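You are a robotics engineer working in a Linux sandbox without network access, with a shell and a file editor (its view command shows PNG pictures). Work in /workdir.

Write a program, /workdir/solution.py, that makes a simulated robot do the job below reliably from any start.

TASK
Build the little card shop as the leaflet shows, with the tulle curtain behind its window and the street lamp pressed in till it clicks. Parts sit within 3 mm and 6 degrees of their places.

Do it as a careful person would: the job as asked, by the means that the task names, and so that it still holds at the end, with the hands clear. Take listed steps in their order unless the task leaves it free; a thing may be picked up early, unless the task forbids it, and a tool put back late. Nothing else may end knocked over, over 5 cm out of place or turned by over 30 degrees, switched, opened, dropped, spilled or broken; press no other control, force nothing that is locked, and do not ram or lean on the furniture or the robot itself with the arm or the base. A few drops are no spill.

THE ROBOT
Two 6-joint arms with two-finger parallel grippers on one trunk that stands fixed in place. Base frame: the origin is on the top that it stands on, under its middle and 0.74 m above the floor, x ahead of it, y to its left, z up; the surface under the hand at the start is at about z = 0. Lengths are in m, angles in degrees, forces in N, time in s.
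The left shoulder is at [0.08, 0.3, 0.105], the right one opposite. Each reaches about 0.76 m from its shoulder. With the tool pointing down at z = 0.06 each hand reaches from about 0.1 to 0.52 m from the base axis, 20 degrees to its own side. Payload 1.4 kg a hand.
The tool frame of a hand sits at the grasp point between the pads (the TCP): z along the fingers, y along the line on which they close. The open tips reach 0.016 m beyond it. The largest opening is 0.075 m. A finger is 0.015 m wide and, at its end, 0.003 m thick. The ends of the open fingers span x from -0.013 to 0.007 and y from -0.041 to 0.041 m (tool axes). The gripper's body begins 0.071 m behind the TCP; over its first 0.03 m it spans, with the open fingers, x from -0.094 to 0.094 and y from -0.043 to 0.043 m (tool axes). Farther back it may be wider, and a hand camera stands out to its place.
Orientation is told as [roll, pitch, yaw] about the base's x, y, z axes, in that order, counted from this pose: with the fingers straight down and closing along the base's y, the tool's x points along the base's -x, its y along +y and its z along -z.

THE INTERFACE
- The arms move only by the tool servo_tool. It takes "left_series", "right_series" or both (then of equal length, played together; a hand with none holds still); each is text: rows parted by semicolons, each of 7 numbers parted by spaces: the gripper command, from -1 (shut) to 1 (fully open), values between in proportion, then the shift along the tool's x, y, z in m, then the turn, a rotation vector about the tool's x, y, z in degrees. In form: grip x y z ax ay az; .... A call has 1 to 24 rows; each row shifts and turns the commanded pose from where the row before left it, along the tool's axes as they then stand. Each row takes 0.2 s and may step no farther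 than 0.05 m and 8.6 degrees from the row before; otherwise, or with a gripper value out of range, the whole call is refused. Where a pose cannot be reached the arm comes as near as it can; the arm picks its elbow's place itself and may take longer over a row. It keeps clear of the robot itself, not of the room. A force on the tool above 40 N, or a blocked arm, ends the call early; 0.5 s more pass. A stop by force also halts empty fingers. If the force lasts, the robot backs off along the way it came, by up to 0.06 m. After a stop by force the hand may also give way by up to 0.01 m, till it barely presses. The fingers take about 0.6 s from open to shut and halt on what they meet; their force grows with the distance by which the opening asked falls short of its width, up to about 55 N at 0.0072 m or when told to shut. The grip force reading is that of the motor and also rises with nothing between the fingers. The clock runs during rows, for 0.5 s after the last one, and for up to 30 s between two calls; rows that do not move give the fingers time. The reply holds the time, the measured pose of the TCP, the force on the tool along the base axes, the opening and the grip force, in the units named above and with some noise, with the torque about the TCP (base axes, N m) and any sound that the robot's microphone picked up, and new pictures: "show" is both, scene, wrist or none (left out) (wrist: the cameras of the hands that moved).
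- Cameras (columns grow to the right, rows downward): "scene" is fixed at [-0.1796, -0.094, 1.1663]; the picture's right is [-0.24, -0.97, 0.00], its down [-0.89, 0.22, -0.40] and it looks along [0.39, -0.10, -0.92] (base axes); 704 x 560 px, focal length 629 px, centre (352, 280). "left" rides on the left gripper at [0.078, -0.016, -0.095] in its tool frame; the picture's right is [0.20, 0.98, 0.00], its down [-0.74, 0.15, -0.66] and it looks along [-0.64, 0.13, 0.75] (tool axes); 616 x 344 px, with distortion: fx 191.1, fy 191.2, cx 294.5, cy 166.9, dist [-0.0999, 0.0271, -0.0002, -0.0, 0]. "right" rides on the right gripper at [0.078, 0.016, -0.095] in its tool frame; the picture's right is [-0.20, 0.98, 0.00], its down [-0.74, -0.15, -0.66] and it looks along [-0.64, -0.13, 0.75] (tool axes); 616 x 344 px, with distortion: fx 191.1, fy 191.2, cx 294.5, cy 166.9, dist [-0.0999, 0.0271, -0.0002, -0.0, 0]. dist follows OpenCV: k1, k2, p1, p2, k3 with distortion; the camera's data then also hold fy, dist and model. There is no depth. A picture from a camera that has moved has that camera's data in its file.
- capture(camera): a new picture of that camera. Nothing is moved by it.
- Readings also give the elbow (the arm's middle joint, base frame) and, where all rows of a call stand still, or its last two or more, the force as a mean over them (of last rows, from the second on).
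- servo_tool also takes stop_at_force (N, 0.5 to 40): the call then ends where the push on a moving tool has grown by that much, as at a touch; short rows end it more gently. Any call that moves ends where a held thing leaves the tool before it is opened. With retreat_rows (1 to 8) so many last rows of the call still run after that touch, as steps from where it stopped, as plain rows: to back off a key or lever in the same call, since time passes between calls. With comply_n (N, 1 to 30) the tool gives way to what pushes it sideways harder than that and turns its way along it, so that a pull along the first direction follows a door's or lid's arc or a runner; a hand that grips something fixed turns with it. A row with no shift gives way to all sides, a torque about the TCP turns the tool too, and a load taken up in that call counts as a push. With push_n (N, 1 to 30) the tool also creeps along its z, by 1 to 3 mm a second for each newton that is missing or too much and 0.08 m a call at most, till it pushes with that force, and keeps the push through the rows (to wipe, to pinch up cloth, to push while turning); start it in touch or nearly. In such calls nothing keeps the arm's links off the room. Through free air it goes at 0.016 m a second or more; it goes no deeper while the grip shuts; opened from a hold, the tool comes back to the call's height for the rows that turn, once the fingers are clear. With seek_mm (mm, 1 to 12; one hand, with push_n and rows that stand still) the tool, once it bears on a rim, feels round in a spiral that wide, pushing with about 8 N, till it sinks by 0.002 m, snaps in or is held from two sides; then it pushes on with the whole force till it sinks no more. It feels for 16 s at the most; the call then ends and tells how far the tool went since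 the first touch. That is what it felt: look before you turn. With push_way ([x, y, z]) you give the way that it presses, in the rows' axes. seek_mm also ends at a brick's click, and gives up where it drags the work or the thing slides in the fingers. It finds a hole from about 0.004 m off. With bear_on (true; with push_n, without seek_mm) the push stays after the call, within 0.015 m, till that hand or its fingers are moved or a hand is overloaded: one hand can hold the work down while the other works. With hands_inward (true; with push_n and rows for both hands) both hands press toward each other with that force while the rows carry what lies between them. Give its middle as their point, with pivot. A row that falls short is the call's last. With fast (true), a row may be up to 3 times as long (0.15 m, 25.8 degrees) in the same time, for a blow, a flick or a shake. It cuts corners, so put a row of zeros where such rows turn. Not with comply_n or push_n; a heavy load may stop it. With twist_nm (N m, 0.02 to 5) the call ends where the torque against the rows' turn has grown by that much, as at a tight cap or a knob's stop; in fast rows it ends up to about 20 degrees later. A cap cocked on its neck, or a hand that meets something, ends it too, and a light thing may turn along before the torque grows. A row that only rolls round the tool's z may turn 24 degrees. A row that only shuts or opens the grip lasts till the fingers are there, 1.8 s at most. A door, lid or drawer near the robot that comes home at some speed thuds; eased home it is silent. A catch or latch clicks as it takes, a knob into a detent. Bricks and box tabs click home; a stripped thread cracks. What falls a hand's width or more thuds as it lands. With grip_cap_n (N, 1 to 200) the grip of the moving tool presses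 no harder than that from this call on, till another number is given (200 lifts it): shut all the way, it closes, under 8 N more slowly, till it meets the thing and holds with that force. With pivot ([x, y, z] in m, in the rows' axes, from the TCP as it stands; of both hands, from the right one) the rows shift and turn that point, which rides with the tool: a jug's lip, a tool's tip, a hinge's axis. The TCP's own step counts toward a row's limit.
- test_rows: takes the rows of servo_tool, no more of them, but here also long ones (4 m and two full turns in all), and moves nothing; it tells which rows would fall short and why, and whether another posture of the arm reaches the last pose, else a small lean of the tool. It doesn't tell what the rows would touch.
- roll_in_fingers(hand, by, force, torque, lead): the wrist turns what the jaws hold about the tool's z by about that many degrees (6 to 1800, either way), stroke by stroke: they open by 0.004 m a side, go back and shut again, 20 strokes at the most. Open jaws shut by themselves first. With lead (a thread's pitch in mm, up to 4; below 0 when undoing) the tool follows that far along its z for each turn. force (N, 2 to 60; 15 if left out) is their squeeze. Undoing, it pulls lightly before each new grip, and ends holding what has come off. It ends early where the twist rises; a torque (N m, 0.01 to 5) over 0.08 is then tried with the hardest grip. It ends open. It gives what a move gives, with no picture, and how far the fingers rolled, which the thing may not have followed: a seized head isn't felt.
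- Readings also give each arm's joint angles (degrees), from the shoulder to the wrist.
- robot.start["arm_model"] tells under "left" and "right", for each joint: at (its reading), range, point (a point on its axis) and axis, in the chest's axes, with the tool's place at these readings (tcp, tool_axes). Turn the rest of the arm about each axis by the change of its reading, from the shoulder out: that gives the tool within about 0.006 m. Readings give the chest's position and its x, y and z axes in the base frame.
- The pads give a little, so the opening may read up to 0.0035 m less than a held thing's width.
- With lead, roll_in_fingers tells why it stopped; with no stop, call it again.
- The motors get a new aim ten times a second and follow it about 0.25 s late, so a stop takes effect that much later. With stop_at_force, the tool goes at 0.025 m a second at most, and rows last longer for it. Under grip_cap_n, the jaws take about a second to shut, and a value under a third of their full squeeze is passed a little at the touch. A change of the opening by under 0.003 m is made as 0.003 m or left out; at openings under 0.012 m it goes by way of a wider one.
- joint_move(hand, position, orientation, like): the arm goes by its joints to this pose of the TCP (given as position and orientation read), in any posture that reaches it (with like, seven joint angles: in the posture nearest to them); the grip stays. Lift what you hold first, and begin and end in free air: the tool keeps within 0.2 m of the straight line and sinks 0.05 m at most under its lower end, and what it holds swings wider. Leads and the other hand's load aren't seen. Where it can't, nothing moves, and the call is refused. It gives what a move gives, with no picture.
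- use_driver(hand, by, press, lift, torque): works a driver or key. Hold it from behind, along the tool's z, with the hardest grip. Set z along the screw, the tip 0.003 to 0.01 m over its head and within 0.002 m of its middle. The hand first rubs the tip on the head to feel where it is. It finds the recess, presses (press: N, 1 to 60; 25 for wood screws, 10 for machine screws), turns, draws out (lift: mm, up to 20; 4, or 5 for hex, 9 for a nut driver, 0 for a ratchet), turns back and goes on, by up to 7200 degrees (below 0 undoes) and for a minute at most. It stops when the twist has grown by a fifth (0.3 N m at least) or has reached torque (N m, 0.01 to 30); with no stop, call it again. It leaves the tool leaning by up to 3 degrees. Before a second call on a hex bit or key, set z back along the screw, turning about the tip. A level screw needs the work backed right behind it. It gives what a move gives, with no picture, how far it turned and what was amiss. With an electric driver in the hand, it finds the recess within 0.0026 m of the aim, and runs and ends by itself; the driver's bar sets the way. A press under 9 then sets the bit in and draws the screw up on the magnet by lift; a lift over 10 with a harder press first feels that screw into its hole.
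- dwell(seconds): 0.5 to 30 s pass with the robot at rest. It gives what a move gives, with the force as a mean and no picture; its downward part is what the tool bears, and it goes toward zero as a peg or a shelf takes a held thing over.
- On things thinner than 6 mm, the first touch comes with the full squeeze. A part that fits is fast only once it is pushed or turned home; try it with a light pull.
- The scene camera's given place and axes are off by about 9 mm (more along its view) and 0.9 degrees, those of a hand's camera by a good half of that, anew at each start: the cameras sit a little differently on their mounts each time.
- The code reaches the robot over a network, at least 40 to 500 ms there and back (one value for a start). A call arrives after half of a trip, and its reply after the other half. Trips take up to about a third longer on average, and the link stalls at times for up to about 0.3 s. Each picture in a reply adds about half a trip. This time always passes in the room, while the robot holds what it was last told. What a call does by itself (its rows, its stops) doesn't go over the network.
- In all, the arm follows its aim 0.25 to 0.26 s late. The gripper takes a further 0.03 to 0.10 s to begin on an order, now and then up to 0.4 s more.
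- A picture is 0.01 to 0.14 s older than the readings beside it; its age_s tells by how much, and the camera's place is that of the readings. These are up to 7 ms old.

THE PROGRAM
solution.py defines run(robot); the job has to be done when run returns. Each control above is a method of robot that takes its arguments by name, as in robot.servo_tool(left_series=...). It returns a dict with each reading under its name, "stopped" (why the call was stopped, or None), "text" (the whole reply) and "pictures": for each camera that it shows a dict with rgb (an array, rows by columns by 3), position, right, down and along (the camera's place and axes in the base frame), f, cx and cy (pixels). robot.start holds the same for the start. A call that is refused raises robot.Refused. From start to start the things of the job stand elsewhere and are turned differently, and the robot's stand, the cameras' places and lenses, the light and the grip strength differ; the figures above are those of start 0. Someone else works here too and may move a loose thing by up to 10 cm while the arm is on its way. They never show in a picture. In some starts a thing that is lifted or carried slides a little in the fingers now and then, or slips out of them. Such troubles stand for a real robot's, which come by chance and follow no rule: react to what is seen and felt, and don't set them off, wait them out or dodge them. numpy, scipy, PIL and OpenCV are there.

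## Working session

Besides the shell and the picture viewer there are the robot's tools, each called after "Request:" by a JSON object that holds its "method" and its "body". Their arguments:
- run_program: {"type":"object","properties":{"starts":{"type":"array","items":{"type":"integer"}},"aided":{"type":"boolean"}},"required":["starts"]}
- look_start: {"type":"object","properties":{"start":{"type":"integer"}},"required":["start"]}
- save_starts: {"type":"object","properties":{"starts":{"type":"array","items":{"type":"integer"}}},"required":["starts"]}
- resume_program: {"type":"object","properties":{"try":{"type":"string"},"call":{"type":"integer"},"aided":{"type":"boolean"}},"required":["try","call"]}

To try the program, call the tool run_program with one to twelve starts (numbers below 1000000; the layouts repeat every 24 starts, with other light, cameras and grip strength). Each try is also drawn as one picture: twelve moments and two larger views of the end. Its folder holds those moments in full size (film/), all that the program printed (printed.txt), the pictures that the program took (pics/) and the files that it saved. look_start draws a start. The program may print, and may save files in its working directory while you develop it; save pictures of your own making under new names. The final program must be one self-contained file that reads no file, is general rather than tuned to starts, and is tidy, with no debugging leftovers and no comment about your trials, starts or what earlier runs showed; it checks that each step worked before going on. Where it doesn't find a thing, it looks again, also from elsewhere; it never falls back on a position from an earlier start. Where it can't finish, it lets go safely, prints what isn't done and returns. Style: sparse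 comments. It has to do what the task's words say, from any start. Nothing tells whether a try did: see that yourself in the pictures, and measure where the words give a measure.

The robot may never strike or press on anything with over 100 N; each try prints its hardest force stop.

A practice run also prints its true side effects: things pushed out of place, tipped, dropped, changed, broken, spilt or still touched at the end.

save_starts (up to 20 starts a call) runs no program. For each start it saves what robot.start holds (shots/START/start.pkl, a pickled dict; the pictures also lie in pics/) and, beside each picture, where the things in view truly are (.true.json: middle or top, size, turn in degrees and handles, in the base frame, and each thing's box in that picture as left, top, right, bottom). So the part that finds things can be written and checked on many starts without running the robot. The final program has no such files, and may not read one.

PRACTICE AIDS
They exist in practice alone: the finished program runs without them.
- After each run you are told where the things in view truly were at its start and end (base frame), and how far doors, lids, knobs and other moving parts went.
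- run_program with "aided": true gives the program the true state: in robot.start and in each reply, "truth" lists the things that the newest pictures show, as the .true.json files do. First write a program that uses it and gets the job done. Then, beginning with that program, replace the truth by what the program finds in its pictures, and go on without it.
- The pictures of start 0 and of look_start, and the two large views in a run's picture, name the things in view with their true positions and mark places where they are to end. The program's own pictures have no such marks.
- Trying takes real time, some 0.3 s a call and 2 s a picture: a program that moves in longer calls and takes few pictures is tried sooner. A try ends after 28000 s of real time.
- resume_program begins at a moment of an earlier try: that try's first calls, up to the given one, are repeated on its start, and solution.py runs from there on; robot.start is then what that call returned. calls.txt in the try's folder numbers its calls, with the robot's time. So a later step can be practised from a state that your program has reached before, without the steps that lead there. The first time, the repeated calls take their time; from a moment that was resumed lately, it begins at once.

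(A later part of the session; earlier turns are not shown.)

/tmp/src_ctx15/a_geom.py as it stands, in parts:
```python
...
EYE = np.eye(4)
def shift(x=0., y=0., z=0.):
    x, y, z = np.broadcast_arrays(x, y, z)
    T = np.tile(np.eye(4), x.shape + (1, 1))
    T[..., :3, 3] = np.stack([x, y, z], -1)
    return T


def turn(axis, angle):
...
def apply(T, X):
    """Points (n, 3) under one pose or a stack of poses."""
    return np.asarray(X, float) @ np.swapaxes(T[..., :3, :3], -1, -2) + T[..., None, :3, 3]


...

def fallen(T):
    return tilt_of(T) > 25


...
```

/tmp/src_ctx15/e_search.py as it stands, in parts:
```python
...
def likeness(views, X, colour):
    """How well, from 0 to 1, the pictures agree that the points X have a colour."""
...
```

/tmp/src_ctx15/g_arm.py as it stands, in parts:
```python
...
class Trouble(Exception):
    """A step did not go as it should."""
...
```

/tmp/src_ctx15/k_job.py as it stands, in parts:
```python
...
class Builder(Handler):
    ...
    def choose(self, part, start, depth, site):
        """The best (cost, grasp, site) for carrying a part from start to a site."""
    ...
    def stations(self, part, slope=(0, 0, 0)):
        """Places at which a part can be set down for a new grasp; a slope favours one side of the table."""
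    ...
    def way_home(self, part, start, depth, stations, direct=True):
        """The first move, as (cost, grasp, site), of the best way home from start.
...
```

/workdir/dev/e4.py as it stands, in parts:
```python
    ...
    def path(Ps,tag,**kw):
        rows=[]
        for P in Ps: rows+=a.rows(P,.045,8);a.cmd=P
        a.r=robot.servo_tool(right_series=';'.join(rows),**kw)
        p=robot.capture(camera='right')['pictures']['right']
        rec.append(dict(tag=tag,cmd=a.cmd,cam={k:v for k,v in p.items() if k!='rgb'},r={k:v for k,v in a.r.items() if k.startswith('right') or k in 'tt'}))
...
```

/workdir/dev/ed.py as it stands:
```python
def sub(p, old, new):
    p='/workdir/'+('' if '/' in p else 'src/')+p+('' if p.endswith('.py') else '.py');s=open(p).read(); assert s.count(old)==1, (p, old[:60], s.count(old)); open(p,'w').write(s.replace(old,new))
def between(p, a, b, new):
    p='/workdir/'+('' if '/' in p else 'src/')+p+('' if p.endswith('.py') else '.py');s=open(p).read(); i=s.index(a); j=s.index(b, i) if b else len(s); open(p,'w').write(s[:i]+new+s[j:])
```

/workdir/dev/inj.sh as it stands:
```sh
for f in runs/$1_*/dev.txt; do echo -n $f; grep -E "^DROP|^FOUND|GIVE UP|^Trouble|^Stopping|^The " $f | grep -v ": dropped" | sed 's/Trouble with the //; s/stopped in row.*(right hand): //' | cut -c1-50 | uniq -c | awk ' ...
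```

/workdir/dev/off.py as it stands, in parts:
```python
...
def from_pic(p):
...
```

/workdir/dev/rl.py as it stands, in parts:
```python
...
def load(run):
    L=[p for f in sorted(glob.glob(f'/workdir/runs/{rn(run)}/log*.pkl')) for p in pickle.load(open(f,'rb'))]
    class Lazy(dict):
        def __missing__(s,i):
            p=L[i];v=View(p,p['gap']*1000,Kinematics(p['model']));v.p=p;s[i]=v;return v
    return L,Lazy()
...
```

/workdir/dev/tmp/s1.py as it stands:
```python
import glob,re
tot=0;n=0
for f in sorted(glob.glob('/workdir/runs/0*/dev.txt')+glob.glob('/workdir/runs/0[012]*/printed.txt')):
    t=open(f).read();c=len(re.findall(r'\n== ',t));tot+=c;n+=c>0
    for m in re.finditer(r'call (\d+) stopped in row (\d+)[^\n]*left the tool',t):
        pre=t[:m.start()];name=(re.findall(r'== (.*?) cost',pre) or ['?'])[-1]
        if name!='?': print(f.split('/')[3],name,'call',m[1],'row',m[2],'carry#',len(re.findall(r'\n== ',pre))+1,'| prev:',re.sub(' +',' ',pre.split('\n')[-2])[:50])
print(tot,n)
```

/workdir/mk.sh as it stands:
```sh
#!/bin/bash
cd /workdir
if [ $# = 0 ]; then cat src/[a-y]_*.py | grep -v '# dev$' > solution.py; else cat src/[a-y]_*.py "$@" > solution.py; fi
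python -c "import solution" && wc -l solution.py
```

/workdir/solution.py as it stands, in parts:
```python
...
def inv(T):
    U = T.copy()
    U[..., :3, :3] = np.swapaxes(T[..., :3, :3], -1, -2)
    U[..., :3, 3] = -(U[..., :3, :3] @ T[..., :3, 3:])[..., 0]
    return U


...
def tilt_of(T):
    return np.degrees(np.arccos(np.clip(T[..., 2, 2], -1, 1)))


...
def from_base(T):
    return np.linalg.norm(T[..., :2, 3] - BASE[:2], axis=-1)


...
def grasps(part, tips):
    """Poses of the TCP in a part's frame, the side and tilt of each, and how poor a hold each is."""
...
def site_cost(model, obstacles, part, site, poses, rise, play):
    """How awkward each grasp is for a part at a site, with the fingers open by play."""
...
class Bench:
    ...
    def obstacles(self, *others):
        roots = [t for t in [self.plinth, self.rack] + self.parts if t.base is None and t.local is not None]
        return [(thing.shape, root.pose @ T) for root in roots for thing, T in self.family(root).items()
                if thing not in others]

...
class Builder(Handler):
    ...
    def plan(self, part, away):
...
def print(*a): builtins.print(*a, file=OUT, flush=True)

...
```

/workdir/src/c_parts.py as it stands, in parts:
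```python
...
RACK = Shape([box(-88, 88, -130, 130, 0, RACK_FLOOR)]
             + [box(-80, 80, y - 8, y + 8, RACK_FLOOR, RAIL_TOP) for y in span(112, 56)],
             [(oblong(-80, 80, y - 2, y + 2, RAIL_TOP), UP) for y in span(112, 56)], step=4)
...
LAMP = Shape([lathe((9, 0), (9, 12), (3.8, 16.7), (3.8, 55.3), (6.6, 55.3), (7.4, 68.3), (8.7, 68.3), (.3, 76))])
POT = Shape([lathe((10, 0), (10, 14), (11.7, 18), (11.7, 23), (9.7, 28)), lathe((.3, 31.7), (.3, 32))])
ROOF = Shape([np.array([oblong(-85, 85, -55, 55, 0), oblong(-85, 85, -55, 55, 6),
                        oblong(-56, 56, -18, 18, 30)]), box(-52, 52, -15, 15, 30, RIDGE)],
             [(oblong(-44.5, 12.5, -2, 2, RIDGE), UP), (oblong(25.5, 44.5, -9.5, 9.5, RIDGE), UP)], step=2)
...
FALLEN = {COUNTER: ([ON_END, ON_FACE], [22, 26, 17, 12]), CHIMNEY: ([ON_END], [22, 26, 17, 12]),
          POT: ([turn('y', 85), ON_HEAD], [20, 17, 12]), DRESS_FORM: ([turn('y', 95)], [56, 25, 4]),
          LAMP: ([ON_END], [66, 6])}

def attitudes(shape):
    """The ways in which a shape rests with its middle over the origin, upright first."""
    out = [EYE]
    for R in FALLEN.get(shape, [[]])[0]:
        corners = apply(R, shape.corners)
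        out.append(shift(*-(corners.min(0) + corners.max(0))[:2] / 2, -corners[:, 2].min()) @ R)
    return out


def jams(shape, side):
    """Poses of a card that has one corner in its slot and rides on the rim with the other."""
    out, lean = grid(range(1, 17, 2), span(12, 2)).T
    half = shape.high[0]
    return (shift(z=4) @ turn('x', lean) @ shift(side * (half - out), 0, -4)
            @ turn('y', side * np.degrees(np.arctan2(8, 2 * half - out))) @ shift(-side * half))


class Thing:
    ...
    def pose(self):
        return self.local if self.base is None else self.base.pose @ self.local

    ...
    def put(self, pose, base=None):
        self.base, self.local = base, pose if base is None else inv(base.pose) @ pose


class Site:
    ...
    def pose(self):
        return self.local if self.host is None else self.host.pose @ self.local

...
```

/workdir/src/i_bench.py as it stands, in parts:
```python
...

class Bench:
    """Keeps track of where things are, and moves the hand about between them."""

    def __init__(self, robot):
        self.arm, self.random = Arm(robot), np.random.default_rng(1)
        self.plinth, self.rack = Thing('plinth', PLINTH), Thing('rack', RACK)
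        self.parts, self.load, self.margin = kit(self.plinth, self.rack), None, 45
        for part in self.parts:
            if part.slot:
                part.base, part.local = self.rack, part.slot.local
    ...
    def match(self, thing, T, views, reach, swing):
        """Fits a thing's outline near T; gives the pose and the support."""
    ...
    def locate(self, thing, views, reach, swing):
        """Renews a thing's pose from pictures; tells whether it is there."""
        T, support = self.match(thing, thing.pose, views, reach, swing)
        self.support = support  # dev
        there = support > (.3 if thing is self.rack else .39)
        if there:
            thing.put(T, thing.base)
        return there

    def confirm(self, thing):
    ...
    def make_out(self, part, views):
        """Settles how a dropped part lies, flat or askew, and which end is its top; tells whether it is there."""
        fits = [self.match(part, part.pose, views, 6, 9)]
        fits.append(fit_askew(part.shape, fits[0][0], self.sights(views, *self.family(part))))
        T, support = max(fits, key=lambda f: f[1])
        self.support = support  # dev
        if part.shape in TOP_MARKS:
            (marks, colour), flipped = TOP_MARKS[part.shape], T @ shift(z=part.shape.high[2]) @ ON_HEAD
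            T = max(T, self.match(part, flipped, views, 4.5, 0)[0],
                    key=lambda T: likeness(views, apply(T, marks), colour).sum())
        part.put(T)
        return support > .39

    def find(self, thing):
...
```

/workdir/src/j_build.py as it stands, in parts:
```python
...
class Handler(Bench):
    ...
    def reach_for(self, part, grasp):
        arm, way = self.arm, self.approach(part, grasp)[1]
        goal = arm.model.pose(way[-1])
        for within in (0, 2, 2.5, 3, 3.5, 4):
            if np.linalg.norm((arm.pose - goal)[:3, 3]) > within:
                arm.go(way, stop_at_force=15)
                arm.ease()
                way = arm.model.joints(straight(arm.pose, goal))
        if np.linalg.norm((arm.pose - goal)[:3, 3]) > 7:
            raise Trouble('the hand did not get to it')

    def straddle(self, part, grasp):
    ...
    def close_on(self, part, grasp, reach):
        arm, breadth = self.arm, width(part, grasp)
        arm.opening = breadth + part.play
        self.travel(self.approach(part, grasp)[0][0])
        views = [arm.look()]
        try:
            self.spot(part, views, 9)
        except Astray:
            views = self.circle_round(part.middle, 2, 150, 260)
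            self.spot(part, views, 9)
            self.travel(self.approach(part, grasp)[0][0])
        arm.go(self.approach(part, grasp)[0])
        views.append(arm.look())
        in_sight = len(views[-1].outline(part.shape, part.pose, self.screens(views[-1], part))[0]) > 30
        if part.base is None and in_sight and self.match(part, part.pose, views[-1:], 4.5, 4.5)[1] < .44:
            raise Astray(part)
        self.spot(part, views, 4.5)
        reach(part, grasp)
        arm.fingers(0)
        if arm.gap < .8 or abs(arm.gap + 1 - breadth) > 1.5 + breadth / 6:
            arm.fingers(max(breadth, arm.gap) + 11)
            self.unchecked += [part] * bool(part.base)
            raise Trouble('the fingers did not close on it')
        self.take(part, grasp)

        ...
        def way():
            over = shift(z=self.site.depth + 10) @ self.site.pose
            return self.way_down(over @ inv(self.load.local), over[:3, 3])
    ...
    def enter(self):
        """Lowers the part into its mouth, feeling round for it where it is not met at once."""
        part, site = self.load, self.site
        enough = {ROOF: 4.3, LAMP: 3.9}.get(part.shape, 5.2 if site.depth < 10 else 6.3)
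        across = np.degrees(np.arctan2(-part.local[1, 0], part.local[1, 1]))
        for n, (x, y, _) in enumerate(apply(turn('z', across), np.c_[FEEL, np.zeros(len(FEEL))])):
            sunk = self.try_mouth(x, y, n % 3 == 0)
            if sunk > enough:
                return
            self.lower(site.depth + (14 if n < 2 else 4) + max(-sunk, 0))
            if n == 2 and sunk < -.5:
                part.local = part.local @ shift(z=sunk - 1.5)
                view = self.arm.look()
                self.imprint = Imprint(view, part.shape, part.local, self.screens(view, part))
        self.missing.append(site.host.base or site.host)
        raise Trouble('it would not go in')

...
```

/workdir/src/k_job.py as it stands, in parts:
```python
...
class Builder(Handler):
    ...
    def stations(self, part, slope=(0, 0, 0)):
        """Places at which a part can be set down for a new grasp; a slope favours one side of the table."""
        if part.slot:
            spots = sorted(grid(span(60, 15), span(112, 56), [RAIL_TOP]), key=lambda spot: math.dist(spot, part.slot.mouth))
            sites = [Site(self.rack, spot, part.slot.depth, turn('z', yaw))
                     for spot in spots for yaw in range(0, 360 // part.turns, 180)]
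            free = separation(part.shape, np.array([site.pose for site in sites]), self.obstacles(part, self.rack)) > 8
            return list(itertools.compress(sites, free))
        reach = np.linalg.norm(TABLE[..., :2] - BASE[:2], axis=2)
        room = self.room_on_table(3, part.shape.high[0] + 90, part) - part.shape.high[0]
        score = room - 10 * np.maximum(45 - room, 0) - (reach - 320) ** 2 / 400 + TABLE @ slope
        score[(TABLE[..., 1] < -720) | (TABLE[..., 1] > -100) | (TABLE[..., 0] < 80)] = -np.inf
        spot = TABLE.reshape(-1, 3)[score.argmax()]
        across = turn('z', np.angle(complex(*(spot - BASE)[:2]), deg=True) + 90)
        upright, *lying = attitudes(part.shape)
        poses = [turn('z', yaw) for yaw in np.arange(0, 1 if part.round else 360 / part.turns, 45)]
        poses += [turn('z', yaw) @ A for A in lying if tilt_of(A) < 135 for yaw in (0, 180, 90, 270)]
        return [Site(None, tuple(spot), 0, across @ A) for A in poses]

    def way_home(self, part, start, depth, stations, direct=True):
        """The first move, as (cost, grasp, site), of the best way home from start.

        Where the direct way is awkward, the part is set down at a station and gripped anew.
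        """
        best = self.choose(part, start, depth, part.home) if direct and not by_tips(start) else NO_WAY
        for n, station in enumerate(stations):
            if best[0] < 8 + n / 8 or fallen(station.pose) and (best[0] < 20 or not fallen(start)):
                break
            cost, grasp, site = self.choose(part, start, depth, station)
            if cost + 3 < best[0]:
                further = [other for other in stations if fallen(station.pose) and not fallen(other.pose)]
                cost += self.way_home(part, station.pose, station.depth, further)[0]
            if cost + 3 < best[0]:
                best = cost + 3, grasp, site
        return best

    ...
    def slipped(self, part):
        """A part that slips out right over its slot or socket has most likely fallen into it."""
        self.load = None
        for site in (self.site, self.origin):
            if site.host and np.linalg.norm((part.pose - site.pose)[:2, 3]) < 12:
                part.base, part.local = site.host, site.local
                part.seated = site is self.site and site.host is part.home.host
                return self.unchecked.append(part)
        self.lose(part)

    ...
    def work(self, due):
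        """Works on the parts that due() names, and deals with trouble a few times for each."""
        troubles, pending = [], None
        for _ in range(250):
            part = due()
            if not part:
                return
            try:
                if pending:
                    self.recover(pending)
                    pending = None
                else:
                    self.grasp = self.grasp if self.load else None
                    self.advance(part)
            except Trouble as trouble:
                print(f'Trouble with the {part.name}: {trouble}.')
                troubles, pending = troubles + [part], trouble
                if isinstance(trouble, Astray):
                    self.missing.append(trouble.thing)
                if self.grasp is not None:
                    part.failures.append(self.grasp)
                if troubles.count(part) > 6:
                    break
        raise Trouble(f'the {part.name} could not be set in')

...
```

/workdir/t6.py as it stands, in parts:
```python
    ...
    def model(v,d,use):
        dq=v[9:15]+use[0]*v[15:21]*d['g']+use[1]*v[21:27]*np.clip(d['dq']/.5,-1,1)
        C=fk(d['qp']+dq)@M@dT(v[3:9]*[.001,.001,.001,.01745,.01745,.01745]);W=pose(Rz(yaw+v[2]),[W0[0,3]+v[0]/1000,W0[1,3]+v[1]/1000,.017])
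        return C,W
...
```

```bash
cd /workdir && cp -r src /tmp/src_ctx16 && python - <<'E'
import sys;sys.path.insert(0,'dev')
from ed import *
sub('i_bench','''class Bench:
''','''def enough(thing, support):
    """Tells whether an outline is supported well enough; the rack's and a fallen pot's show but poorly."""
    return support > (.3 if thing.shape is RACK or thing.shape is POT and thing.dropped else .39)


class Bench:
''')
sub('i_bench','''        there = support > (.3 if thing is self.rack else .39)
        if there:
            thing.put(T, thing.base)
        return there
''','''        if enough(thing, support):
            thing.put(T, thing.base)
        return enough(thing, support)
''')
sub('i_bench','''            T = max(T, self.match(part, flipped, views, 4.5, 0)[0],
                    key=lambda T: likeness(views, apply(T, marks), colour).sum())
        part.put(T)
        return support > .39
''','''            T, _ = max((T, support), self.match(part, flipped, views, 4.5, 0),
                       key=lambda f: f[1] + 3 * likeness(views, apply(f[0], marks), colour).mean())
        part.put(T)
        return enough(part, support)
''')
sub('j_build','''        if part.base is None and in_sight and self.match(part, part.pose, views[-1:], 4.5, 4.5)[1] < .44:
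''','''        if not part.base and in_sight and not enough(part, self.match(part, part.pose, views[-1:], 4.5, 4.5)[1] - .05):
''')
sub('j_build',"enough = {ROOF: 4.3, LAMP: 3.9}","needed = {ROOF: 4.3, LAMP: 3.9}")
sub('j_build',"if sunk > enough:","if sunk > needed:")
sub('k_job','''                part.seated = site is self.site and site.host is part.home.host
''','''                part.seated = site is self.site and site.host is part.home.host and part.shape is not POT
''')
sub('k_job',"troubles.count(part) > 6","troubles.count(part) > 9")
sub('j_build','''        goal = arm.model.pose(way[-1])
        for within''','''        goal, sag = arm.model.pose(way[-1]), arm.sag
        for within''')
sub('j_build','''> 7:
            raise Trouble('the hand did not get to it')''','''> 7:
            arm.sag = sag
            raise Trouble('the hand did not get to it')''')
E
./mk.sh dev/hook.py dev/x6.py; bash dev/inj.sh 059; cat dev/tmp/f2.py
```

```text
2291 solution.py
runs/059_start10/dev.txt off 2 z 35/35 tilt 0/0 pic 33 |
   counter line_up [ 314. -357. 125.] | off 1 z 10/10 tilt 90/90 pic 57 |
   dress form line_up [ 300. -382. 139.] | off 223 z 9/11 tilt 94/95 pic 89 |x6 dress form: no grasp will do. | GIVE UP the dress form could not be set in |
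   left pot line_up [ 265. -307. 89.] |
   right pot lift [ 98. -637. 76.] | off 2 z 9/11 tilt 85/86 pic 175 | right pot: the right pot is not where it was. | off 4 z 11/11 tilt 85/86 pic 185 | right pot: the right pot is not where it was. | off 3 z 10/11 tilt 84/86 pic 195 | right pot: the right pot is not where it was. | off 3 z 11/11 tilt 84/86 pic 205 | right pot: the right pot is not where it was. | off 3 z 10/11 tilt 83/86 pic 215
   lamp line_up [ 302. -359. 140.] |x4 lamp: the hand did not get where it was sent. | lamp: the lamp is not where it was. | off 1 z 9/9 tilt 90/91 pic 260 | lamp: it did not click. | GIVE UP the lamp could not be set in |
   roof lift [ 377. -564. 69.] | off 2 z 22/22 tilt 0/0 pic 289 |
   chimney lift [ 191. -390. 94.] | off 1 z 8/9 tilt 90/90 pic 314 | The shop is built. |

runs/059_start11/dev.txt off 0 z 51/51 tilt 0/0 pic 44 |
   counter line_up [ 151. -537. 26.] |
   dress form line_up [ 92. -516. 56.] | off 2 z 12/12 tilt 94/95 pic 85 | The gate does not stand right; it is taken again. |
   left pot lift [ 58. -647. 45.] | off 1 z 12/11 tilt 84/86 pic 180 |
   right pot lift [ 389. -404. 104.] | off 1 z 15/16 tilt 178/180 pic 211 |x6 right pot: no grasp will do. | GIVE UP the right pot could not be set in |
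   lamp line_up [ 200. -442. 54.] |x3 lamp: the hand did not get where it was sent. | lamp: the lamp is not where it was. | off 3 z 10/9 tilt 92/90 pic 235 | sign: the held thing left the tool; the commanded |x6 sign: the fingers did not close on it. | GIVE UP the sign could not be set in | Stopping: the sign could not be set in. |

runs/059_start12/dev.txt
   counter lift [ 162. -634. 58.] | off 2 z 8/10 tilt 90/90 pic 50 |
   dress form lift [ 362. -554. 122.] | off 3 z 12/12 tilt 95/95 pic 81 |x6 dress form: no grasp will do. | GIVE UP the dress form could not be set in |x3 The curtain does not stand right; it is taken agai |
   left pot line_up [ 398. -367. 122.] | off 2 z 25/26 tilt 77/66 pic 189 | left pot: the held thing left the tool; the comman | off 1 z 16/16 tilt 177/180 pic 212 |x2 left pot: the hand did not get to it. | left pot: the hand did not get where it was sent. |x2 left pot: no grasp will do. | GIVE UP the left pot could not be set in |
   right pot line_up [ 392. -324. 41.] |
   lamp line_up [ 412. -449. 59.] |x2 lamp: the hand did not get where it was sent. | lamp: the lamp is not where it was. | off 2 z 9/9 tilt 91/90 pic 246 |
   roof line_up [ 396. -488. 151.] | off 56 z 23/57 tilt 0/51 pic 302 | roof: the roof is nowhere to be seen. | off 178 z 40/57 tilt 4/51 pic 334 | roof: the roof is nowhere to be seen. | off 178 z 40/57 tilt 4/51 pic 362 | roof: the roof is nowhere to be seen. | off 178 z 40/57 tilt 4/51 pic 390 | roof: the roof is nowhere to be seen. | off 167 z 31/57 tilt 5/51 pic 402 |x2 roof: no grasp will do

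runs/059_start7/dev.txt
   counter line_up [ 317. -375. 27.] |
   dress form line_up [ 296. -436. 71.] | The curtain does not stand right; it is taken agai |
   left pot lift [ 407. -489. 106.] | off 3 z 14/16 tilt 179/0 pic 146 |x6 left pot: no grasp will do. | GIVE UP the left pot could not be set in |
   right pot line_up [ 223. -454. 27.] |
   lamp line_up [ 233. -370. 145.] | off 2 z 55/54 tilt 0/0 pic 173 | lamp: the lamp is not where it was. | off 3 z 10/9 tilt 91/91 pic 194 | lamp: the held thing left the tool; the commanded | off 2 z 9/9 tilt 91/91 pic 205 | The gate does not stand right; it is taken again. |
   roof lift [ 370. -710. 129.] | off 4 z 26/23 tilt 1/0 pic 279 |
   chimney lift [ 68. -532. 125.] | off 1 z 17/17 tilt 0/0 pic 303 | The shop is built. |

runs/059_start8/dev.txt
   counter line_up [ 299. -393. 86.] | off 7 z 31/32 tilt 172/26 pic 79 |x6 counter: no grasp will do. | GIVE UP the counter could not be set in |
   dress form lift [ 97. -501. 108.] | off 213 z 50/11 tilt 2/95 pic 126 | dress form: the dress form is nowhere to be seen. | off 1 z 11/11 tilt 95/95 pic 134 |
   left pot lift [ 186. -523. 63.] | off 2 z 11/11 tilt 84/86 pic 221 | left pot: the hand did not get to it. | left pot: the held thing left the tool; the comman | off 2 z 11/11 tilt 87/86 pic 234 |
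   right pot lift [ 353. -293. 77.] | off 4 z 11/11 tilt 85/86 pic 259 | right pot: the right pot is not where it was. | off 4 z 10/11 tilt 85/86 pic 269 | right pot: the right pot is not where it was. | off 3 z 11/11 tilt 85/86 pic 279 |
   lamp lift [ 158. -686. 72.] | off 3 z 39/38 tilt 0/0 pic 310 |
   roof lift [ 377. -674. 130.] | off 3 z 25/23 tilt 1/0 pic 334 |
   chimney line_up [ 319. -545. 163.] | off 2 z 18/17 tilt 0/180 pic 359 | The shop is built. |

runs/059_start9/dev.txt
   counter lift [ 246. -607. 47.] | off 1 z 11/10 tilt 89/90 pic 50 |
   dress form line_up [ 196. -405. 55.] |
   left pot line_up [ 265. -430. 69.] | off 1 z 26/25 tilt 81/63 pic 154 |
   right pot lift [ 379. -501. 88.] | off 2 z 13/11 tilt 83/86 pic 180 | right pot: the fingers did not close on it. | right pot: the held thing left the tool; the comma | off 2 z 10/11 tilt 84/86 pic 201 |
   lamp lift [ 233. -719. 105.] | off 4 z 7/9 tilt 90/91 pic 226 | lamp: it did not click. |
   chimney lift [ 100. -620. 139.] | off 1 z 8/9 tilt 90/90 pic 287 | The shop is built. |

import sys,time;sys.path.insert(0,'/workdir/dev')
from off import *
np.set_printoptions(precision=1,suppress=True,linewidth=200)
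L,V=load('57_68');b=from_pic(L[111]);t=b.by['dress form'];t.dropped=True;t.seated=False;t.put(t.pose)
t0=time.time();g,s=b.plan(t,False);print(b.cost,g,s.mouth,tilt_of(s.pose),time.time()-t0)
```

```bash
cd /workdir && grep -n -A32 "^DROP lamp" runs/059_start10/dev.txt | cut -c1-200; echo; grep -n -A14 "^DROP lamp" runs/059_start12/dev.txt | cut -c1-200; cat dev/tmp/cl.py
```

```text
235:DROP lamp line_up [ 302. -359.  140.]
236-Trouble with the lamp: dropped.
237- recover 830 239
238-   load 239 0.01 0.07 [-0.25 -4.    1.  ] 
239-Trouble with the lamp: the hand did not get where it was sent.
240- recover 834 240
241-Trouble with the lamp: the hand did not get where it was sent.
242- recover 841 241
243-Trouble with the lamp: the hand did not get where it was sent.
244- recover 848 242
245-   load 242 0.06 0.12 [ 0.25 -2.75  4.  ] 
246-Trouble with the lamp: the hand did not get where it was sent.
247- recover 855 243
248-   lower -3 [13.97 10.14  1.88  0.8  -2.18  0.33] F [0.8, 3.7, 6.9]
249-== lamp cost 0.8 tilt -0 [ 0.  0. 23.] to [-80. -60.  16.] pic 245 call 869
250-   locate lamp 245 0.23 [  96.   -618.      0.     21.46]
251-   locate lamp 247 0.20 [  96.   -618.      0.     21.46]
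252-Trouble with the lamp: the lamp is not where it was.
253- recover 879 248
254-   search lamp 0.25 0.29 tilt 0
255-   search lamp 0.60 0.63 tilt 91
256-   locate lamp 259 0.76 [  73.45 -650.97    9.23   42.1 ]
257-FOUND off 1 z 9/9 tilt 90/91 pic 260
258-== lamp cost 6.6 tilt 60 [-9.53  0.   71.5 ] to [  96. -618.    0.] pic 260 call 907
259-   locate lamp 260 0.82 [  73.74 -650.46    8.56   42.1 ]
260-   locate lamp 261 0.81 [  73.39 -650.47    8.37   42.46]
261-   take [-1.69  0.29  0.17  0.45  0.11  0.07] [-1.69  0.29  0.17  0.45  0.11  0.07]
262-   gap 15.0 force 60 call 918
263-   lower -3 [ 0.47 -0.51 -1.14  0.04  0.05  0.1 ] F [-0.3, 1.3, 0.5]
264-== lamp cost 0.8 tilt -0 [ 0.  0. 23.] to [-80. -60.  16.] pic 266 call 929
265-   locate lamp 266 0.75 [  96.8  -618.83   -0.03  -23.54]
266-   locate lamp 267 0.70 [  96.06 -618.76   -0.11  -23.54]
267-   take [0.33 0.45 0.52 0.44 0.23 0.  ] [0.33 0.45 0.52 0.44 0.23 0.  ]

259:DROP lamp line_up [ 412. -449.   59.]
260-Trouble with the lamp: dropped.
261- recover 865 227
262-   load 227 -0.04 0.01 [-4.25 -4.   -3.5 ] 
263-Trouble with the lamp: the hand did not get where it was sent.
264- recover 870 228
265-Trouble with the lamp: the hand did not get where it was sent.
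266- recover 877 229
267-   lower -3 [ 2.02 -7.17  0.64 -0.9  -0.26  0.  ] F [0.2, -0.2, 4.8]
268-== lamp cost 0.8 tilt -0 [ 0.  0. 23.] to [-80. -60.  16.] pic 231 call 891
269-   locate lamp 231 0.14 [  96.   -618.      0.    -38.54]
270-   locate lamp 233 0.15 [  96.   -618.      0.    -38.54]
271-Trouble with the lamp: the lamp is not where it was.
272- recover 902 234
273-   search lamp 0.29 0.18 tilt 0
import sys;sys.path.insert(0,'/workdir/dev')
from rl import *
C=calls(sys.argv[1]);a,b=int(sys.argv[2]),int(sys.argv[3])
L,V=load(sys.argv[1]);m=Kinematics(L[-1]['model'])
np.set_printoptions(precision=1,suppress=True,linewidth=200)
for c in C:
    if a<=c['n']<=b and 'q' in c:
        q=np.array(c['q']);T=m.pose(q);A=m.pose(np.array(c['aim'])+c['sag'])
        print(c['n'],c['kind'][:6],'pos',T[:3,3],'aim-pos',(A-T)[:3,3],'q',q,'F',c['force'],'gap',c['gap'],c['opts'],(c['stopped'] or '')[:50],c['extra'] or '')
```

```bash
cd /workdir && python dev/tmp/cl.py 59_10 820 848 | cut -c1-260; python dev/tmp/cl.py 59_12 858 872 | cut -c1-260
```

```text
820 servo_ pos [ 265.5 -629.    23. ] aim-pos [ 1.6 -0.3 -0.8] q [-64.1  28.7  90.4  57.5  93.1  84. ] F [-1.2, 2.6, 0.1] gap 0.0384 {'stop_at_force': 15}  
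821 servo_ pos [ 265.5 -629.2   23.2] aim-pos [ 0.1  0.2 -0.2] q [-64.1  28.7  90.3  57.6  93.1  84. ] F [-0.2, 1.2, -0.5] gap 0.0384 {}  
822 servo_ pos [ 265.5 -629.2   23.1] aim-pos [ 0.1  0.2 -0.1] q [-64.1  28.7  90.3  57.5  93.1  84. ] F [-0.6, 0.2, -0.3] gap 0.0165 {'grip_cap_n': 200}  
824 servo_ pos [ 265.2 -629.1   26.1] aim-pos [ 1.  -1.5  5.7] q [-64.2  28.6  89.8  58.3  93.1  84. ] F [-1.1, -0.1, -1.6] gap 0.0165 {}  
825 servo_ pos [ 265.1 -629.2  147.3] aim-pos [ 0.8 -0.3 -2.5] q [-63.9  27.3  63.9  85.1  93.   84.2] F [-2.4, 3.6, -1.3] gap 0.0165 {}  
828 servo_ pos [ 302.3 -359.8  163.1] aim-pos [-1.7  1.6  1.1] q [-12.1   6.6  88.3  82.9  92.1 -11.1] F [3.3, -1.8, 1.7] gap 0.0165 {}  
829 servo_ pos [ 301.8 -359.3  163. ] aim-pos [-1.2  1.2  1.2] q [-12.    6.7  88.3  83.1  92.2 -11. ] F [-0.4, 0.0, -0.2] gap 0.0273 {}  
830 servo_ pos [ 302. -359.  163.] aim-pos [-1.4  0.9  1.2] q [-12.    6.7  88.3  83.1  92.1 -11.1] F [0.9, -0.1, 1.7] gap 0.0141 {}  
831 servo_ pos [ 301.9 -359.1  162.8] aim-pos [0.1 0.1 0.2] q [-12.    6.7  88.3  83.   92.1 -11. ] F [-0.3, 0.1, 0.4] gap 0.0141 {}  
832 servo_ pos [  93.3 -619.4  146. ] aim-pos [ 1.5 -1.9 -1.4] q [-77.4  17.6  77.7  82.5  92.  -55.8] F [0.1, 1.5, 0.9] gap 0.0141 {}  
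834 servo_ pos [  93.4 -620.1   59.3] aim-pos [  1.2   2.9 -30.3] q [-77.3  17.3  97.8  61.4  92.7 -55.5] F [1.7, -0.1, 18.2] gap 0.0141 {}  
835 servo_ pos [  93.6 -620.1   60.1] aim-pos [-0.2  0.  -0.8] q [-77.1  17.2  97.8  61.4  93.1 -55.4] F [0.5, -2.8, 9.9] gap 0.0141 {}  
836 servo_ pos [  94.7 -620.2  128.5] aim-pos [-0.6 -0.6 16.7] q [-76.8  17.9  81.4  79.   93.  -55.1] F [-0.2, 2.8, 0.3] gap 0.0141 {}  
838 servo_ pos [  96.4 -623.7  134.9] aim-pos [-0.   0.9 10.3] q [-76.6  21.4  75.7  83.8  93.1 -54.9] F [-0.7, 2.9, 0.9] gap 0.0141 {}  
839 servo_ pos [  98.  -621.2  135.1] aim-pos [-0.6  3.1 10.7] q [-75.   15.4  83.2  81.6  92.6 -83.3] F [0.2, -1.1, -1.0] gap 0.0141 {}  
841 servo_ pos [  86.7 -619.4   57.7] aim-pos [  8.3   2.  -28.8] q [-75.6  13.1 104.2  59.9  95.5 -83.9] F [-0.1, 0.7, 18.0] gap 0.0141 {}  
842 servo_ pos [  85.6 -620.1   58.4] aim-pos [ 1.1  0.6 -0.7] q [-75.4  13.2 104.   60.1  96.2 -83.8] F [0.0, 2.4, 7.3] gap 0.0138 {}  
843 servo_ pos [  87.5 -622.3  129.7] aim-pos [-1.4  1.6 15.8] q [-74.9  13.7  87.1  78.2  96.4 -83.4] F [-0.6, 2.5, 0.4] gap 0.0138 {}  
845 servo_ pos [  88.5 -625.   134.1] aim-pos [ 0.1  0.2 11.4] q [-74.9  17.   82.2  82.6  96.3 -83.2] F [-0.8, 3.1, 0.0] gap 0.0138 {}  
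846 servo_ pos [  96.1 -620.9  133.7] aim-pos [-0.4  1.1 14.4] q [-88.5  18.6  79.1  79.   91.7  37.9] F [0.3, 1.0, -0.3] gap 0.0138 {}  
848 servo_ pos [ 103.  -607.4   53.7] aim-pos [ -7.9  -7.9 -24.7] q [-88.8  17.   99.9  59.7  88.9  37.7] F [-0.3, 0.7, 19.2] gap 0.0141 {}  
858 servo_ pos [ 246.2 -629.1  141.5] aim-pos [-1.3  1.2  7.5] q [-53.3  24.1  71.4  86.3  88.1 -80. ] F [-1.1, 1.7, -1.7] gap 0.0164 {}  
860 servo_ pos [ 246.  -630.6  145.9] aim-pos [0.1 1.7 3.5] q [-53.4  24.2  70.3  86.9  88.1 -80. ] F [-0.4, 0.2, -0.4] gap 0.0164 {}  
861 servo_ pos [ 411.2 -445.8  146.9] aim-pos [-1.6  1.2 -6.8] q [-19.2  30.6  60.3  87.   87.6 -24.3] F [1.5, 0.4, 2.1] gap 0.0164 {}  
863 servo_ pos [ 410.2 -448.8   81.3] aim-pos [ 0.4  0.3 -2.7] q [-19.6  33.9  70.7  78.   87.6 -24.8] F [1.5, -0.9, 1.3] gap 0.0164 {}  
864 servo_ pos [ 410.1 -448.8   81.3] aim-pos [ 0.5  0.3 -2.7] q [-19.6  34.   70.6  78.1  87.7 -24.7] F [-1.6, 0.5, -0.8] gap 0.0274 {}  
865 servo_ pos [ 410.1 -448.8   81.3] aim-pos [ 0.5  0.3 -2.7] q [-19.6  34.   70.6  78.1  87.7 -24.7] F [-1.2, 1.2, 0.3] gap 0.0147 {}  
866 servo_ pos [ 410.  -448.9   81.4] aim-pos [ 0.1  0.1 -0.1] q [-19.7  34.   70.6  78.1  87.7 -24.7] F [0.4, -0.5, -0.5] gap 0.0147 {}  
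867 servo_ pos [ 408.4 -449.3  145.5] aim-pos [-0.2  1.   4.5] q [-19.7  30.7  60.5  87.2  87.7 -24.9] F [4.3, -0.9, 1.8] gap 0.0147 {}  
868 servo_ pos [  90.8 -615.7  143.8] aim-pos [ 1.8 -2.2  1.7] q [-75.7   8.1  91.3  83.2  88.2 -93.7] F [0.7, -1.1, 0.2] gap 0.0147 {}  
870 servo_ pos [  84.  -628.6   68.8] aim-pos [  9.4  12.  -40.3] q [-75.5   8.1 109.7  60.6  92.3 -93.8] F [-0.9, 1.4, 20.0] gap 0.0148 {}  
871 servo_ pos [  81.8 -629.    69.7] aim-pos [ 2.1  0.4 -0.9] q [-75.4   8.  109.8  60.5  93.3 -93.7] F [0.8, -0.7, 8.1] gap 0.0148 {}  
872 servo_ pos [  81.7 -629.9  129.8] aim-pos [ 0.2  0.4 17.7] q [-75.2   8.   95.9  76.1  93.5 -93.6] F [-0.4, 1.2, -1.5] gap 0.0148 {}  
```

```bash
cd /workdir && python dev/tmp/s1.py 2>&1 | tail -30 | cut -c1-220; cat > dev/tmp/f4.py <<'E'
import sys,time;sys.path.insert(0,'/workdir/dev')
from off import *
import solution
np.set_printoptions(precision=1,suppress=True,linewidth=200)
for r,n,i in [('59_11','right pot',211),('59_12','dress form',81),('59_12','left pot',212),('52_52','right pot',199)]:
    L,V=load(r);p=dict(L[i-1]);b=from_pic(p);t=b.by[n];t.dropped=True;t.seated=False;t.put(t.pose)
    print(r,n,t.middle,tilt_of(t.pose),'from base %.0f'%from_base(t.pose),'in plinth',apply(inv(b.plinth.pose),[t.middle])[0],'in rack',apply(inv(b.rack.pose),[t.middle])[0])
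    poses,side,tilt,cost=grasps(t,True)
    for play in (20,12,8,5):
        c=site_cost(b.arm.model,b.obstacles(t),t,t.pose,poses,6,play);print('  play',play,np.isfinite(c).sum(),(c+cost).min())
    t0=time.time()
    try: g,s=b.plan(t,False);print('  ',b.cost,s.mouth,tilt_of(s.pose),time.time()-t0)
    except NoWay: print('  no way',time.time()-t0)
E
python dev/tmp/f4.py
```

```text
034_start20 counter call 98 row 8 carry# 2 | prev:  take [ 0.37 -0.07 0.38 0.21 -0.23 0.01] [ 0.37 -0
034_start20 counter call 808 row 9 carry# 30 | prev:  gap 37.1 force 57 call 804
034_start20 counter call 997 row 1 carry# 37 | prev:  load 264 0.08 0.51 [-1. 12.5 1. ] SLID
043_start36 lamp call 843 row 7 carry# 20 | prev:  take [-1.19 -0.44 -0.93 1.12 0.61 -0.07] [-1.19 -
047_start34 left pot call 435 row 5 carry# 10 | prev:  take [ 3.22 0.11 0.34 0.07 -0.22 -0. ] [ 3.22 0.1
049_start46 lamp call 724 row 1 carry# 12 | prev:  press 13 [ -1.67 0.89 27.92 177.58 -24.77 13.91] 
049_start59 lamp call 548 row 1 carry# 12 | prev:  press 18 [ -0.73 -2.66 28.28 177.31 23.37 2.11] F
050_start51 counter call 113 row 8 carry# 2 | prev:  plinth [ 190.92 -492.67 0.18 175.57] [ 62. 324.35
050_start59 lamp call 567 row 1 carry# 12 | prev:  press 18 [ -0.27 -1.53 28.71 177.81 23.12 0.9 ] F
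051_start50 lamp call 584 row 2 carry# 11 | prev:  press 23 [ -2.17 -3.25 26.32 172.97 45.88 -0.11] 
052_start53 dress form call 237 row 4 carry# 6 | prev:  take [-0.26 0.7 0.64 1.46 -1.06 0.26] [-0.26 0.7 
054_start57 front wall call 1017 row 8 carry# 16 | prev:  locate rack 208 0.51 [ 301.27 -204.37 -0.05 -83.5
054_start62 lamp call 635 row 1 carry# 15 | prev:  press 28 [ -0.54 2.77 24.99 -173.48 -45.51 -2.86]
054_start63 rear wall call 259 row 4 carry# 6 | prev:  take [0.06 0.19 0.47 0.15 0.04 0.15] [ 0.75 0. 0.
054_start64 lamp call 614 row 3 carry# 13 | prev:  press 8 [ -0.43 0.9 29.9 -89.32 154.53 -3.7 ] F [
055_start57 roof call 644 row 4 carry# 5 | prev:  take [-0.37 0.74 -0.5 0.07 0.09 0.58] [-0.37 0.74
056_start66 dress form call 144 row 8 carry# 3 | prev:  plinth [ 280.64 -322.21 -0.29 -90.81] [106. 601.2
057_start68 dress form call 405 row 8 carry# 6 | prev:  plinth [ 253.46 -310.42 -0.02 70.26] [ 99. 604.91
057_start69 lamp call 765 row 2 carry# 15 | prev:  press 18 [ -1.86 -1.62 27.69 23.38 178.44 -1.14] 
057_start69 lamp call 766 row 1 carry# 15 | prev:  !! call 765 stopped in row 2 (right hand): the he
057_start73 lamp call 534 row 1 carry# 12 | prev:  press 13 [ 2.75 -0.09 29.18 -45.51 172.94 -0.77] 
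057_start73 sign call 637 row 12 carry# 15 | prev:  take [ 0.78 0.07 -1.08 0.02 -0.03 -0.02] [ 1.12 0
059_start11 lamp call 987 row 1 carry# 22 | prev:  press 18 [ 2.87 0.41 28.9 21.09 178.62 1.55] F [0
059_start11 sign call 1092 row 12 carry# 25 | prev:  take [-1.2 0.2 -0.15 0.05 -0.09 -0. ] [-0.81 0. -
059_start12 left pot call 756 row 8 carry# 19 | prev:  take [ 0.48 -0.32 0.52 0.2 -0.18 0. ] [ 0.48 -0.3
059_start12 lamp call 1006 row 1 carry# 26 | prev:  press 18 [ -1.56 -2.33 28.53 171.46 49.62 1.55] F
059_start7 lamp call 744 row 7 carry# 18 | prev:  take [-0.52 0.19 0.52 0.73 -0.13 0.08] [-0.52 0.1
059_start8 left pot call 736 row 4 carry# 15 | prev:  take [ 0.18 -0.17 1.98 0.24 0.35 0.05] [ 0.18 -0.
059_start9 right pot call 698 row 9 carry# 19 | prev:  gap 21.5 force 50 call 693
1681 111
59_11 right pot [ 295.2 -391.    15.6] 177.76841812895756 from base 252 in plinth [-174.7 -113.6   15.5] in rack [182.7  22.1  15.6]
  play 20 533 0.3721492542011397
  play 12 561 0.3659094645343305
  play 8 569 0.4005429456274684
  play 5 552 0.395988891227409
   20.705172728845078 (np.float64(321.0), np.float64(-552.0), np.float64(0.0)) 85.0 9.720878839492798
59_12 dress form [ 413.3 -492.6   12.2] 95.60035525820247 from base 372 in plinth [-122.5  -55.5   12.2] in rack [390.1  86.8  10.8]
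  play 20 2 9.765904145863608
  play 12 0 inf
  play 8 2 4.629403039216514
  play 5 11 4.1417351193899155
   17.63381796345507 (np.float64(81.0), np.float64(-633.0), np.float64(0.0)) 95.0 4.577223300933838
59_12 left pot [ 134.6 -620.    16.2] 178.66190058192663 from base 329 in plinth [-210.7  239.6   16.1] in rack [ 465.  -213.2   16.2]
  play 20 654 0.26349948532770495
  play 12 659 0.2624697846043225
  play 8 661 0.2619564451147656
  play 5 662 0.26157209988721175
  no way 20.94033145904541
52_52 right pot [  70.5 -537.3   18.8] 2.1507089565751887 from base 237 in plinth [241.  223.   18.8] in rack [ 425.9 -184.8   18.9]
  play 20 846 0.0037216917267587327
  play 12 846 0.0037137891255533814
  play 8 846 0.00370984425653624
  play 5 846 0.0037068884147747148
   1.2295350119727513 (46, -58, 16.0) 0.009142574297363685 0.6662297248840332
```

```bash
cd /workdir && cat > dev/tmp/f5.py <<'E'
import sys,time;sys.path.insert(0,'/workdir/dev')
from off import *
np.set_printoptions(precision=1,suppress=True,linewidth=200)
for r,n,i in [('59_11','right pot',211),('59_12','left pot',212)]:
    L,V=load(r);p=dict(L[i-1]);b=from_pic(p);t=b.by[n];t.dropped=True;t.seated=False;t.put(t.pose)
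    poses,side,tilt,cost=grasps(t,True)
    c=site_cost(b.arm.model,b.obstacles(t),t,t.pose,poses,6,20);print('start tilts',np.unique(tilt[np.isfinite(c)]))
    for s in b.stations(t):
        c=site_cost(b.arm.model,b.obstacles(t),t,s.pose,poses,4,11)
        print(np.array(s.mouth),tilt_of(s.pose),np.unique(tilt[np.isfinite(c)]),b.choose(t,t.pose,0,s)[0], b.way_home(t,s.pose,0,b.stations(t)[:1])[0])
E
python dev/tmp/f5.py
```

```text
start tilts [-175. -170. -165. -160. -155. -150. -145. -140. -135. -130.  135.  140.  145.  150.  155.  160.  165.  170.  175.]
[ 321. -552.    0.] 0.0 [-50. -45. -40. -35. -30. -25. -20. -15. -10.  -5.   0.   5.  10.  15.  20.  25.  30.  35.  40.  45.] inf 5.656724584975542
[ 321. -552.    0.] 85.0 [-130. -125. -120. -115. -110. -105. -100.  -95.  -90.  -85.  -80.  -75.  -70.  -65.  -60.  -55.  -50.  -45.   -5.    0.    5.   40.   45.   50.   55.   60.   65.   70.   75.   80.   85.   90.   95.
  100.  105.  110.  115.  120.  125.] 7.926587952377933 9.778584776467147
[ 321. -552.    0.] 85.0 [-130. -125. -120. -115. -110. -105. -100.  -95.  -90.  -85.  -80.  -75.  -70.  -65.  -60.  -55.  -50.  -45.   -5.    0.    5.   40.   45.   50.   55.   60.   65.   70.   75.   80.   85.   90.   95.
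  100.  105.  110.  115.  120.  125.] 8.184197124476961 9.781686406167024
[ 321. -552.    0.] 85.0 [ -5.   0.   5.  45.  50.  55.  60.  65.  70.  75.  80.  85.  90.  95. 100. 105.] inf 10.248407950278384
[ 321. -552.    0.] 85.0 [-125. -120. -115. -110. -105. -100.  -95.  -90.  -85.  -80.  -75.  -70.  -65.   -5.    0.    5.] inf inf
start tilts [-175. -170. -165. -160. -155. -150. -145. -140. -135.  130.  135.  140.  145.  150.  155.  160.  165.  170.  175.]
[  81. -633.    0.] 0.0 [-50. -45. -40. -35. -30. -25. -20. -15. -10.  -5.   0.   5.  10.  15.  20.  25.  30.  35.  40.  45.] inf 1.259519813081952
[  81. -633.    0.] 85.0 [-130. -125. -120. -115. -110. -105. -100.  -95.  -90.  -85.  -80.  -75.  -70.  -65.  -60.  -55.  -50.  -45.   -5.    0.    5.   55.   60.   65.   70.   75.   80.   85.   90.   95.  100.  105.  110.
  115.  120.  125.] inf 6.0169833508956225
[  81. -633.    0.] 85.0 [-115. -110. -105. -100.  -95.  -90.  -85.  -80.  -75.  -70.  -65.  -60.  -55.  -50.  -45.   -5.    0.    5.   40.   45.   50.   55.   60.   65.   70.   75.   80.   85.   90.   95.  100.  105.  110.
  115.  120.  125.] inf 5.321876218417483
[  81. -633.    0.] 85.0 [ -5.   0.   5.  40.  45.  50.  55.  60.  65.  70.  75.  80.  85.  90.  95. 100. 105.] inf 5.195566176046061
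[  81. -633.    0.] 85.0 [-130. -125. -120. -115. -110. -105. -100.  -95.  -90.  -85.  -80.  -75.  -70.  -65.   -5.    0.    5.] inf inf
```

```bash
cd /workdir && python - <<'E'
import sys;sys.path.insert(0,'dev')
from ed import *
between('c_parts','def attitudes(shape):','def jams(','''def resting(shape, R):
    """The pose of a shape that is turned by R and rests on the table with its middle over the origin."""
    corners = apply(R, shape.corners)
    return shift(*-(corners.min(0) + corners.max(0))[:2] / 2, -corners[:, 2].min()) @ R


def attitudes(shape):
    """The ways in which a shape can rest, upright first."""
    return [EYE] + [resting(shape, R) for R in FALLEN.get(shape, [[]])[0]]


''')
sub('k_job','''        upright, *lying = attitudes(part.shape)
''','''        on_head = tilt_of(part.pose) > 135
        lying = [resting(part.shape, turn('y', 105))] if on_head else attitudes(part.shape)[1:]
''')
E
./mk.sh dev/hook.py dev/x6.py; python dev/tmp/f4.py | grep -v play
```

```text
2294 solution.py
59_11 right pot [ 295.2 -391.    15.6] 177.76841812895756 from base 252 in plinth [-174.7 -113.6   15.5] in rack [182.7  22.1  15.6]
  no way 41.28567147254944
59_12 dress form [ 413.3 -492.6   12.2] 95.60035525820247 from base 372 in plinth [-122.5  -55.5   12.2] in rack [390.1  86.8  10.8]
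   17.63381796345507 (np.float64(81.0), np.float64(-633.0), np.float64(0.0)) 95.0 4.26240348815918
59_12 left pot [ 134.6 -620.    16.2] 178.66190058192663 from base 329 in plinth [-210.7  239.6   16.1] in rack [ 465.  -213.2   16.2]
  no way 31.655009746551514
52_52 right pot [  70.5 -537.3   18.8] 2.1507089565751887 from base 237 in plinth [241.  223.   18.8] in rack [ 425.9 -184.8   18.9]
   1.2295350119727513 (46, -58, 16.0) 0.009142574297363685 0.6732509136199951
```

```bash
cd /workdir && grep -n "def fallen" -A3 src/a_geom.py && python - <<'E'
import sys;sys.path.insert(0,'dev')
from ed import *
sub('k_job','''        on_head = tilt_of(part.pose) > 135
        lying = [resting(part.shape, turn('y', 105))] if on_head else attitudes(part.shape)[1:]
''','''        lying = [resting(part.shape, turn('y', 105))] if on_head(part.pose) else attitudes(part.shape)[1:]
''')
sub('k_job',"for A in lying if tilt_of(A) < 135 for","for A in lying if not on_head(A) for")
sub('k_job','''            if cost + 3 < best[0]:
                further =''','''            if cost + 3 < best[0] and not on_head(start):
                further =''')
sub('a_geom','def fallen(','''def on_head(T):
    return tilt_of(T) > 135


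def fallen(''')
E
./mk.sh dev/hook.py dev/x6.py dev/x7.py; python dev/tmp/f4.py | grep -v play
```

```text
81:def fallen(T):
82-    return tilt_of(T) > 25
83-
84-
2343 solution.py
59_11 right pot [ 295.2 -391.    15.6] 177.76841812895756 from base 252 in plinth [-174.7 -113.6   15.5] in rack [182.7  22.1  15.6]
   4.371147080380741 (np.float64(321.0), np.float64(-552.0), np.float64(0.0)) 105.00000000000001 2.460615873336792
59_12 dress form [ 413.3 -492.6   12.2] 95.60035525820247 from base 372 in plinth [-122.5  -55.5   12.2] in rack [390.1  86.8  10.8]
   17.63381796345507 (np.float64(81.0), np.float64(-633.0), np.float64(0.0)) 95.0 4.518051385879517
59_12 left pot [ 134.6 -620.    16.2] 178.66190058192663 from base 329 in plinth [-210.7  239.6   16.1] in rack [ 465.  -213.2   16.2]
   4.174369924108582 (np.float64(81.0), np.float64(-633.0), np.float64(0.0)) 105.00000000000001 1.9079718589782715
52_52 right pot [  70.5 -537.3   18.8] 2.1507089565751887 from base 237 in plinth [241.  223.   18.8] in rack [ 425.9 -184.8   18.9]
   1.2295350119727513 (46, -58, 16.0) 0.009142574297363685 0.6762833595275879
```

```bash
cd /workdir && ./mk.sh dev/hook.py dev/x6.py; cat dev/sum.py; df -h /workdir | tail -1; du -sh runs
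```

```text
2297 solution.py
import sys,glob,re
for f in sorted(glob.glob('/workdir/runs/%03d_*start*/dev.txt'%int(sys.argv[1]))):
    if len(sys.argv)>2 and f.split('start')[1].split('/')[0] not in sys.argv[2:]: continue
    t=open(f).read();out=[];last=None;name=''
    for l in t.split('\n'):
        if l.startswith('=='): name=l[3:].split(' cost')[0];tries=0;cur=len(out);out.append('')
        if re.match(r'   lower (-2|75|-4|2) ',l) and name:
            tries+=1
            if tries>2: out[cur]='%s x%d'%(name,tries)
        if 'SLID' in l: out.append('slid '+name+re.sub(' +',' ',l[l.index('['):-5]))
        if '!! call' in l and 'snap' not in l and 'left the' not in l and 'stopped' not in l: out.append('!'+re.sub(r'.*\(row \d+: |.*\[','',l)[:22])
        m=re.match(r' (examine|clicked) ?(.*?) ?([\d.]+ \[.*?\])? ?TRUE \[(.*?)\] tilt (\d+)',l)
        if m:
            v=[float(x) for x in m[4].split()]
            if max(map(abs,v[:2]))>2.4 or abs(v[2])>1.6 or int(m[5])>3: out.append('BAD %s %s t%s'%(m[2] or 'lamp',[round(x) for x in v[:3]],m[5]))
        if l and not l.startswith((' ','==')): out.append(l.replace('Trouble with the ','T:').replace(' does not stand right; it is taken again.',' redo')[:90]);last=l
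    o2=[]
    for o in out:
        if o and (not o2 or o2[-1]!=o): o2.append(o)
    print(f.split('/')[3][4:],' | '.join(o2))
/dev/vda        252G   14G   68G  17% /
11G	runs
```

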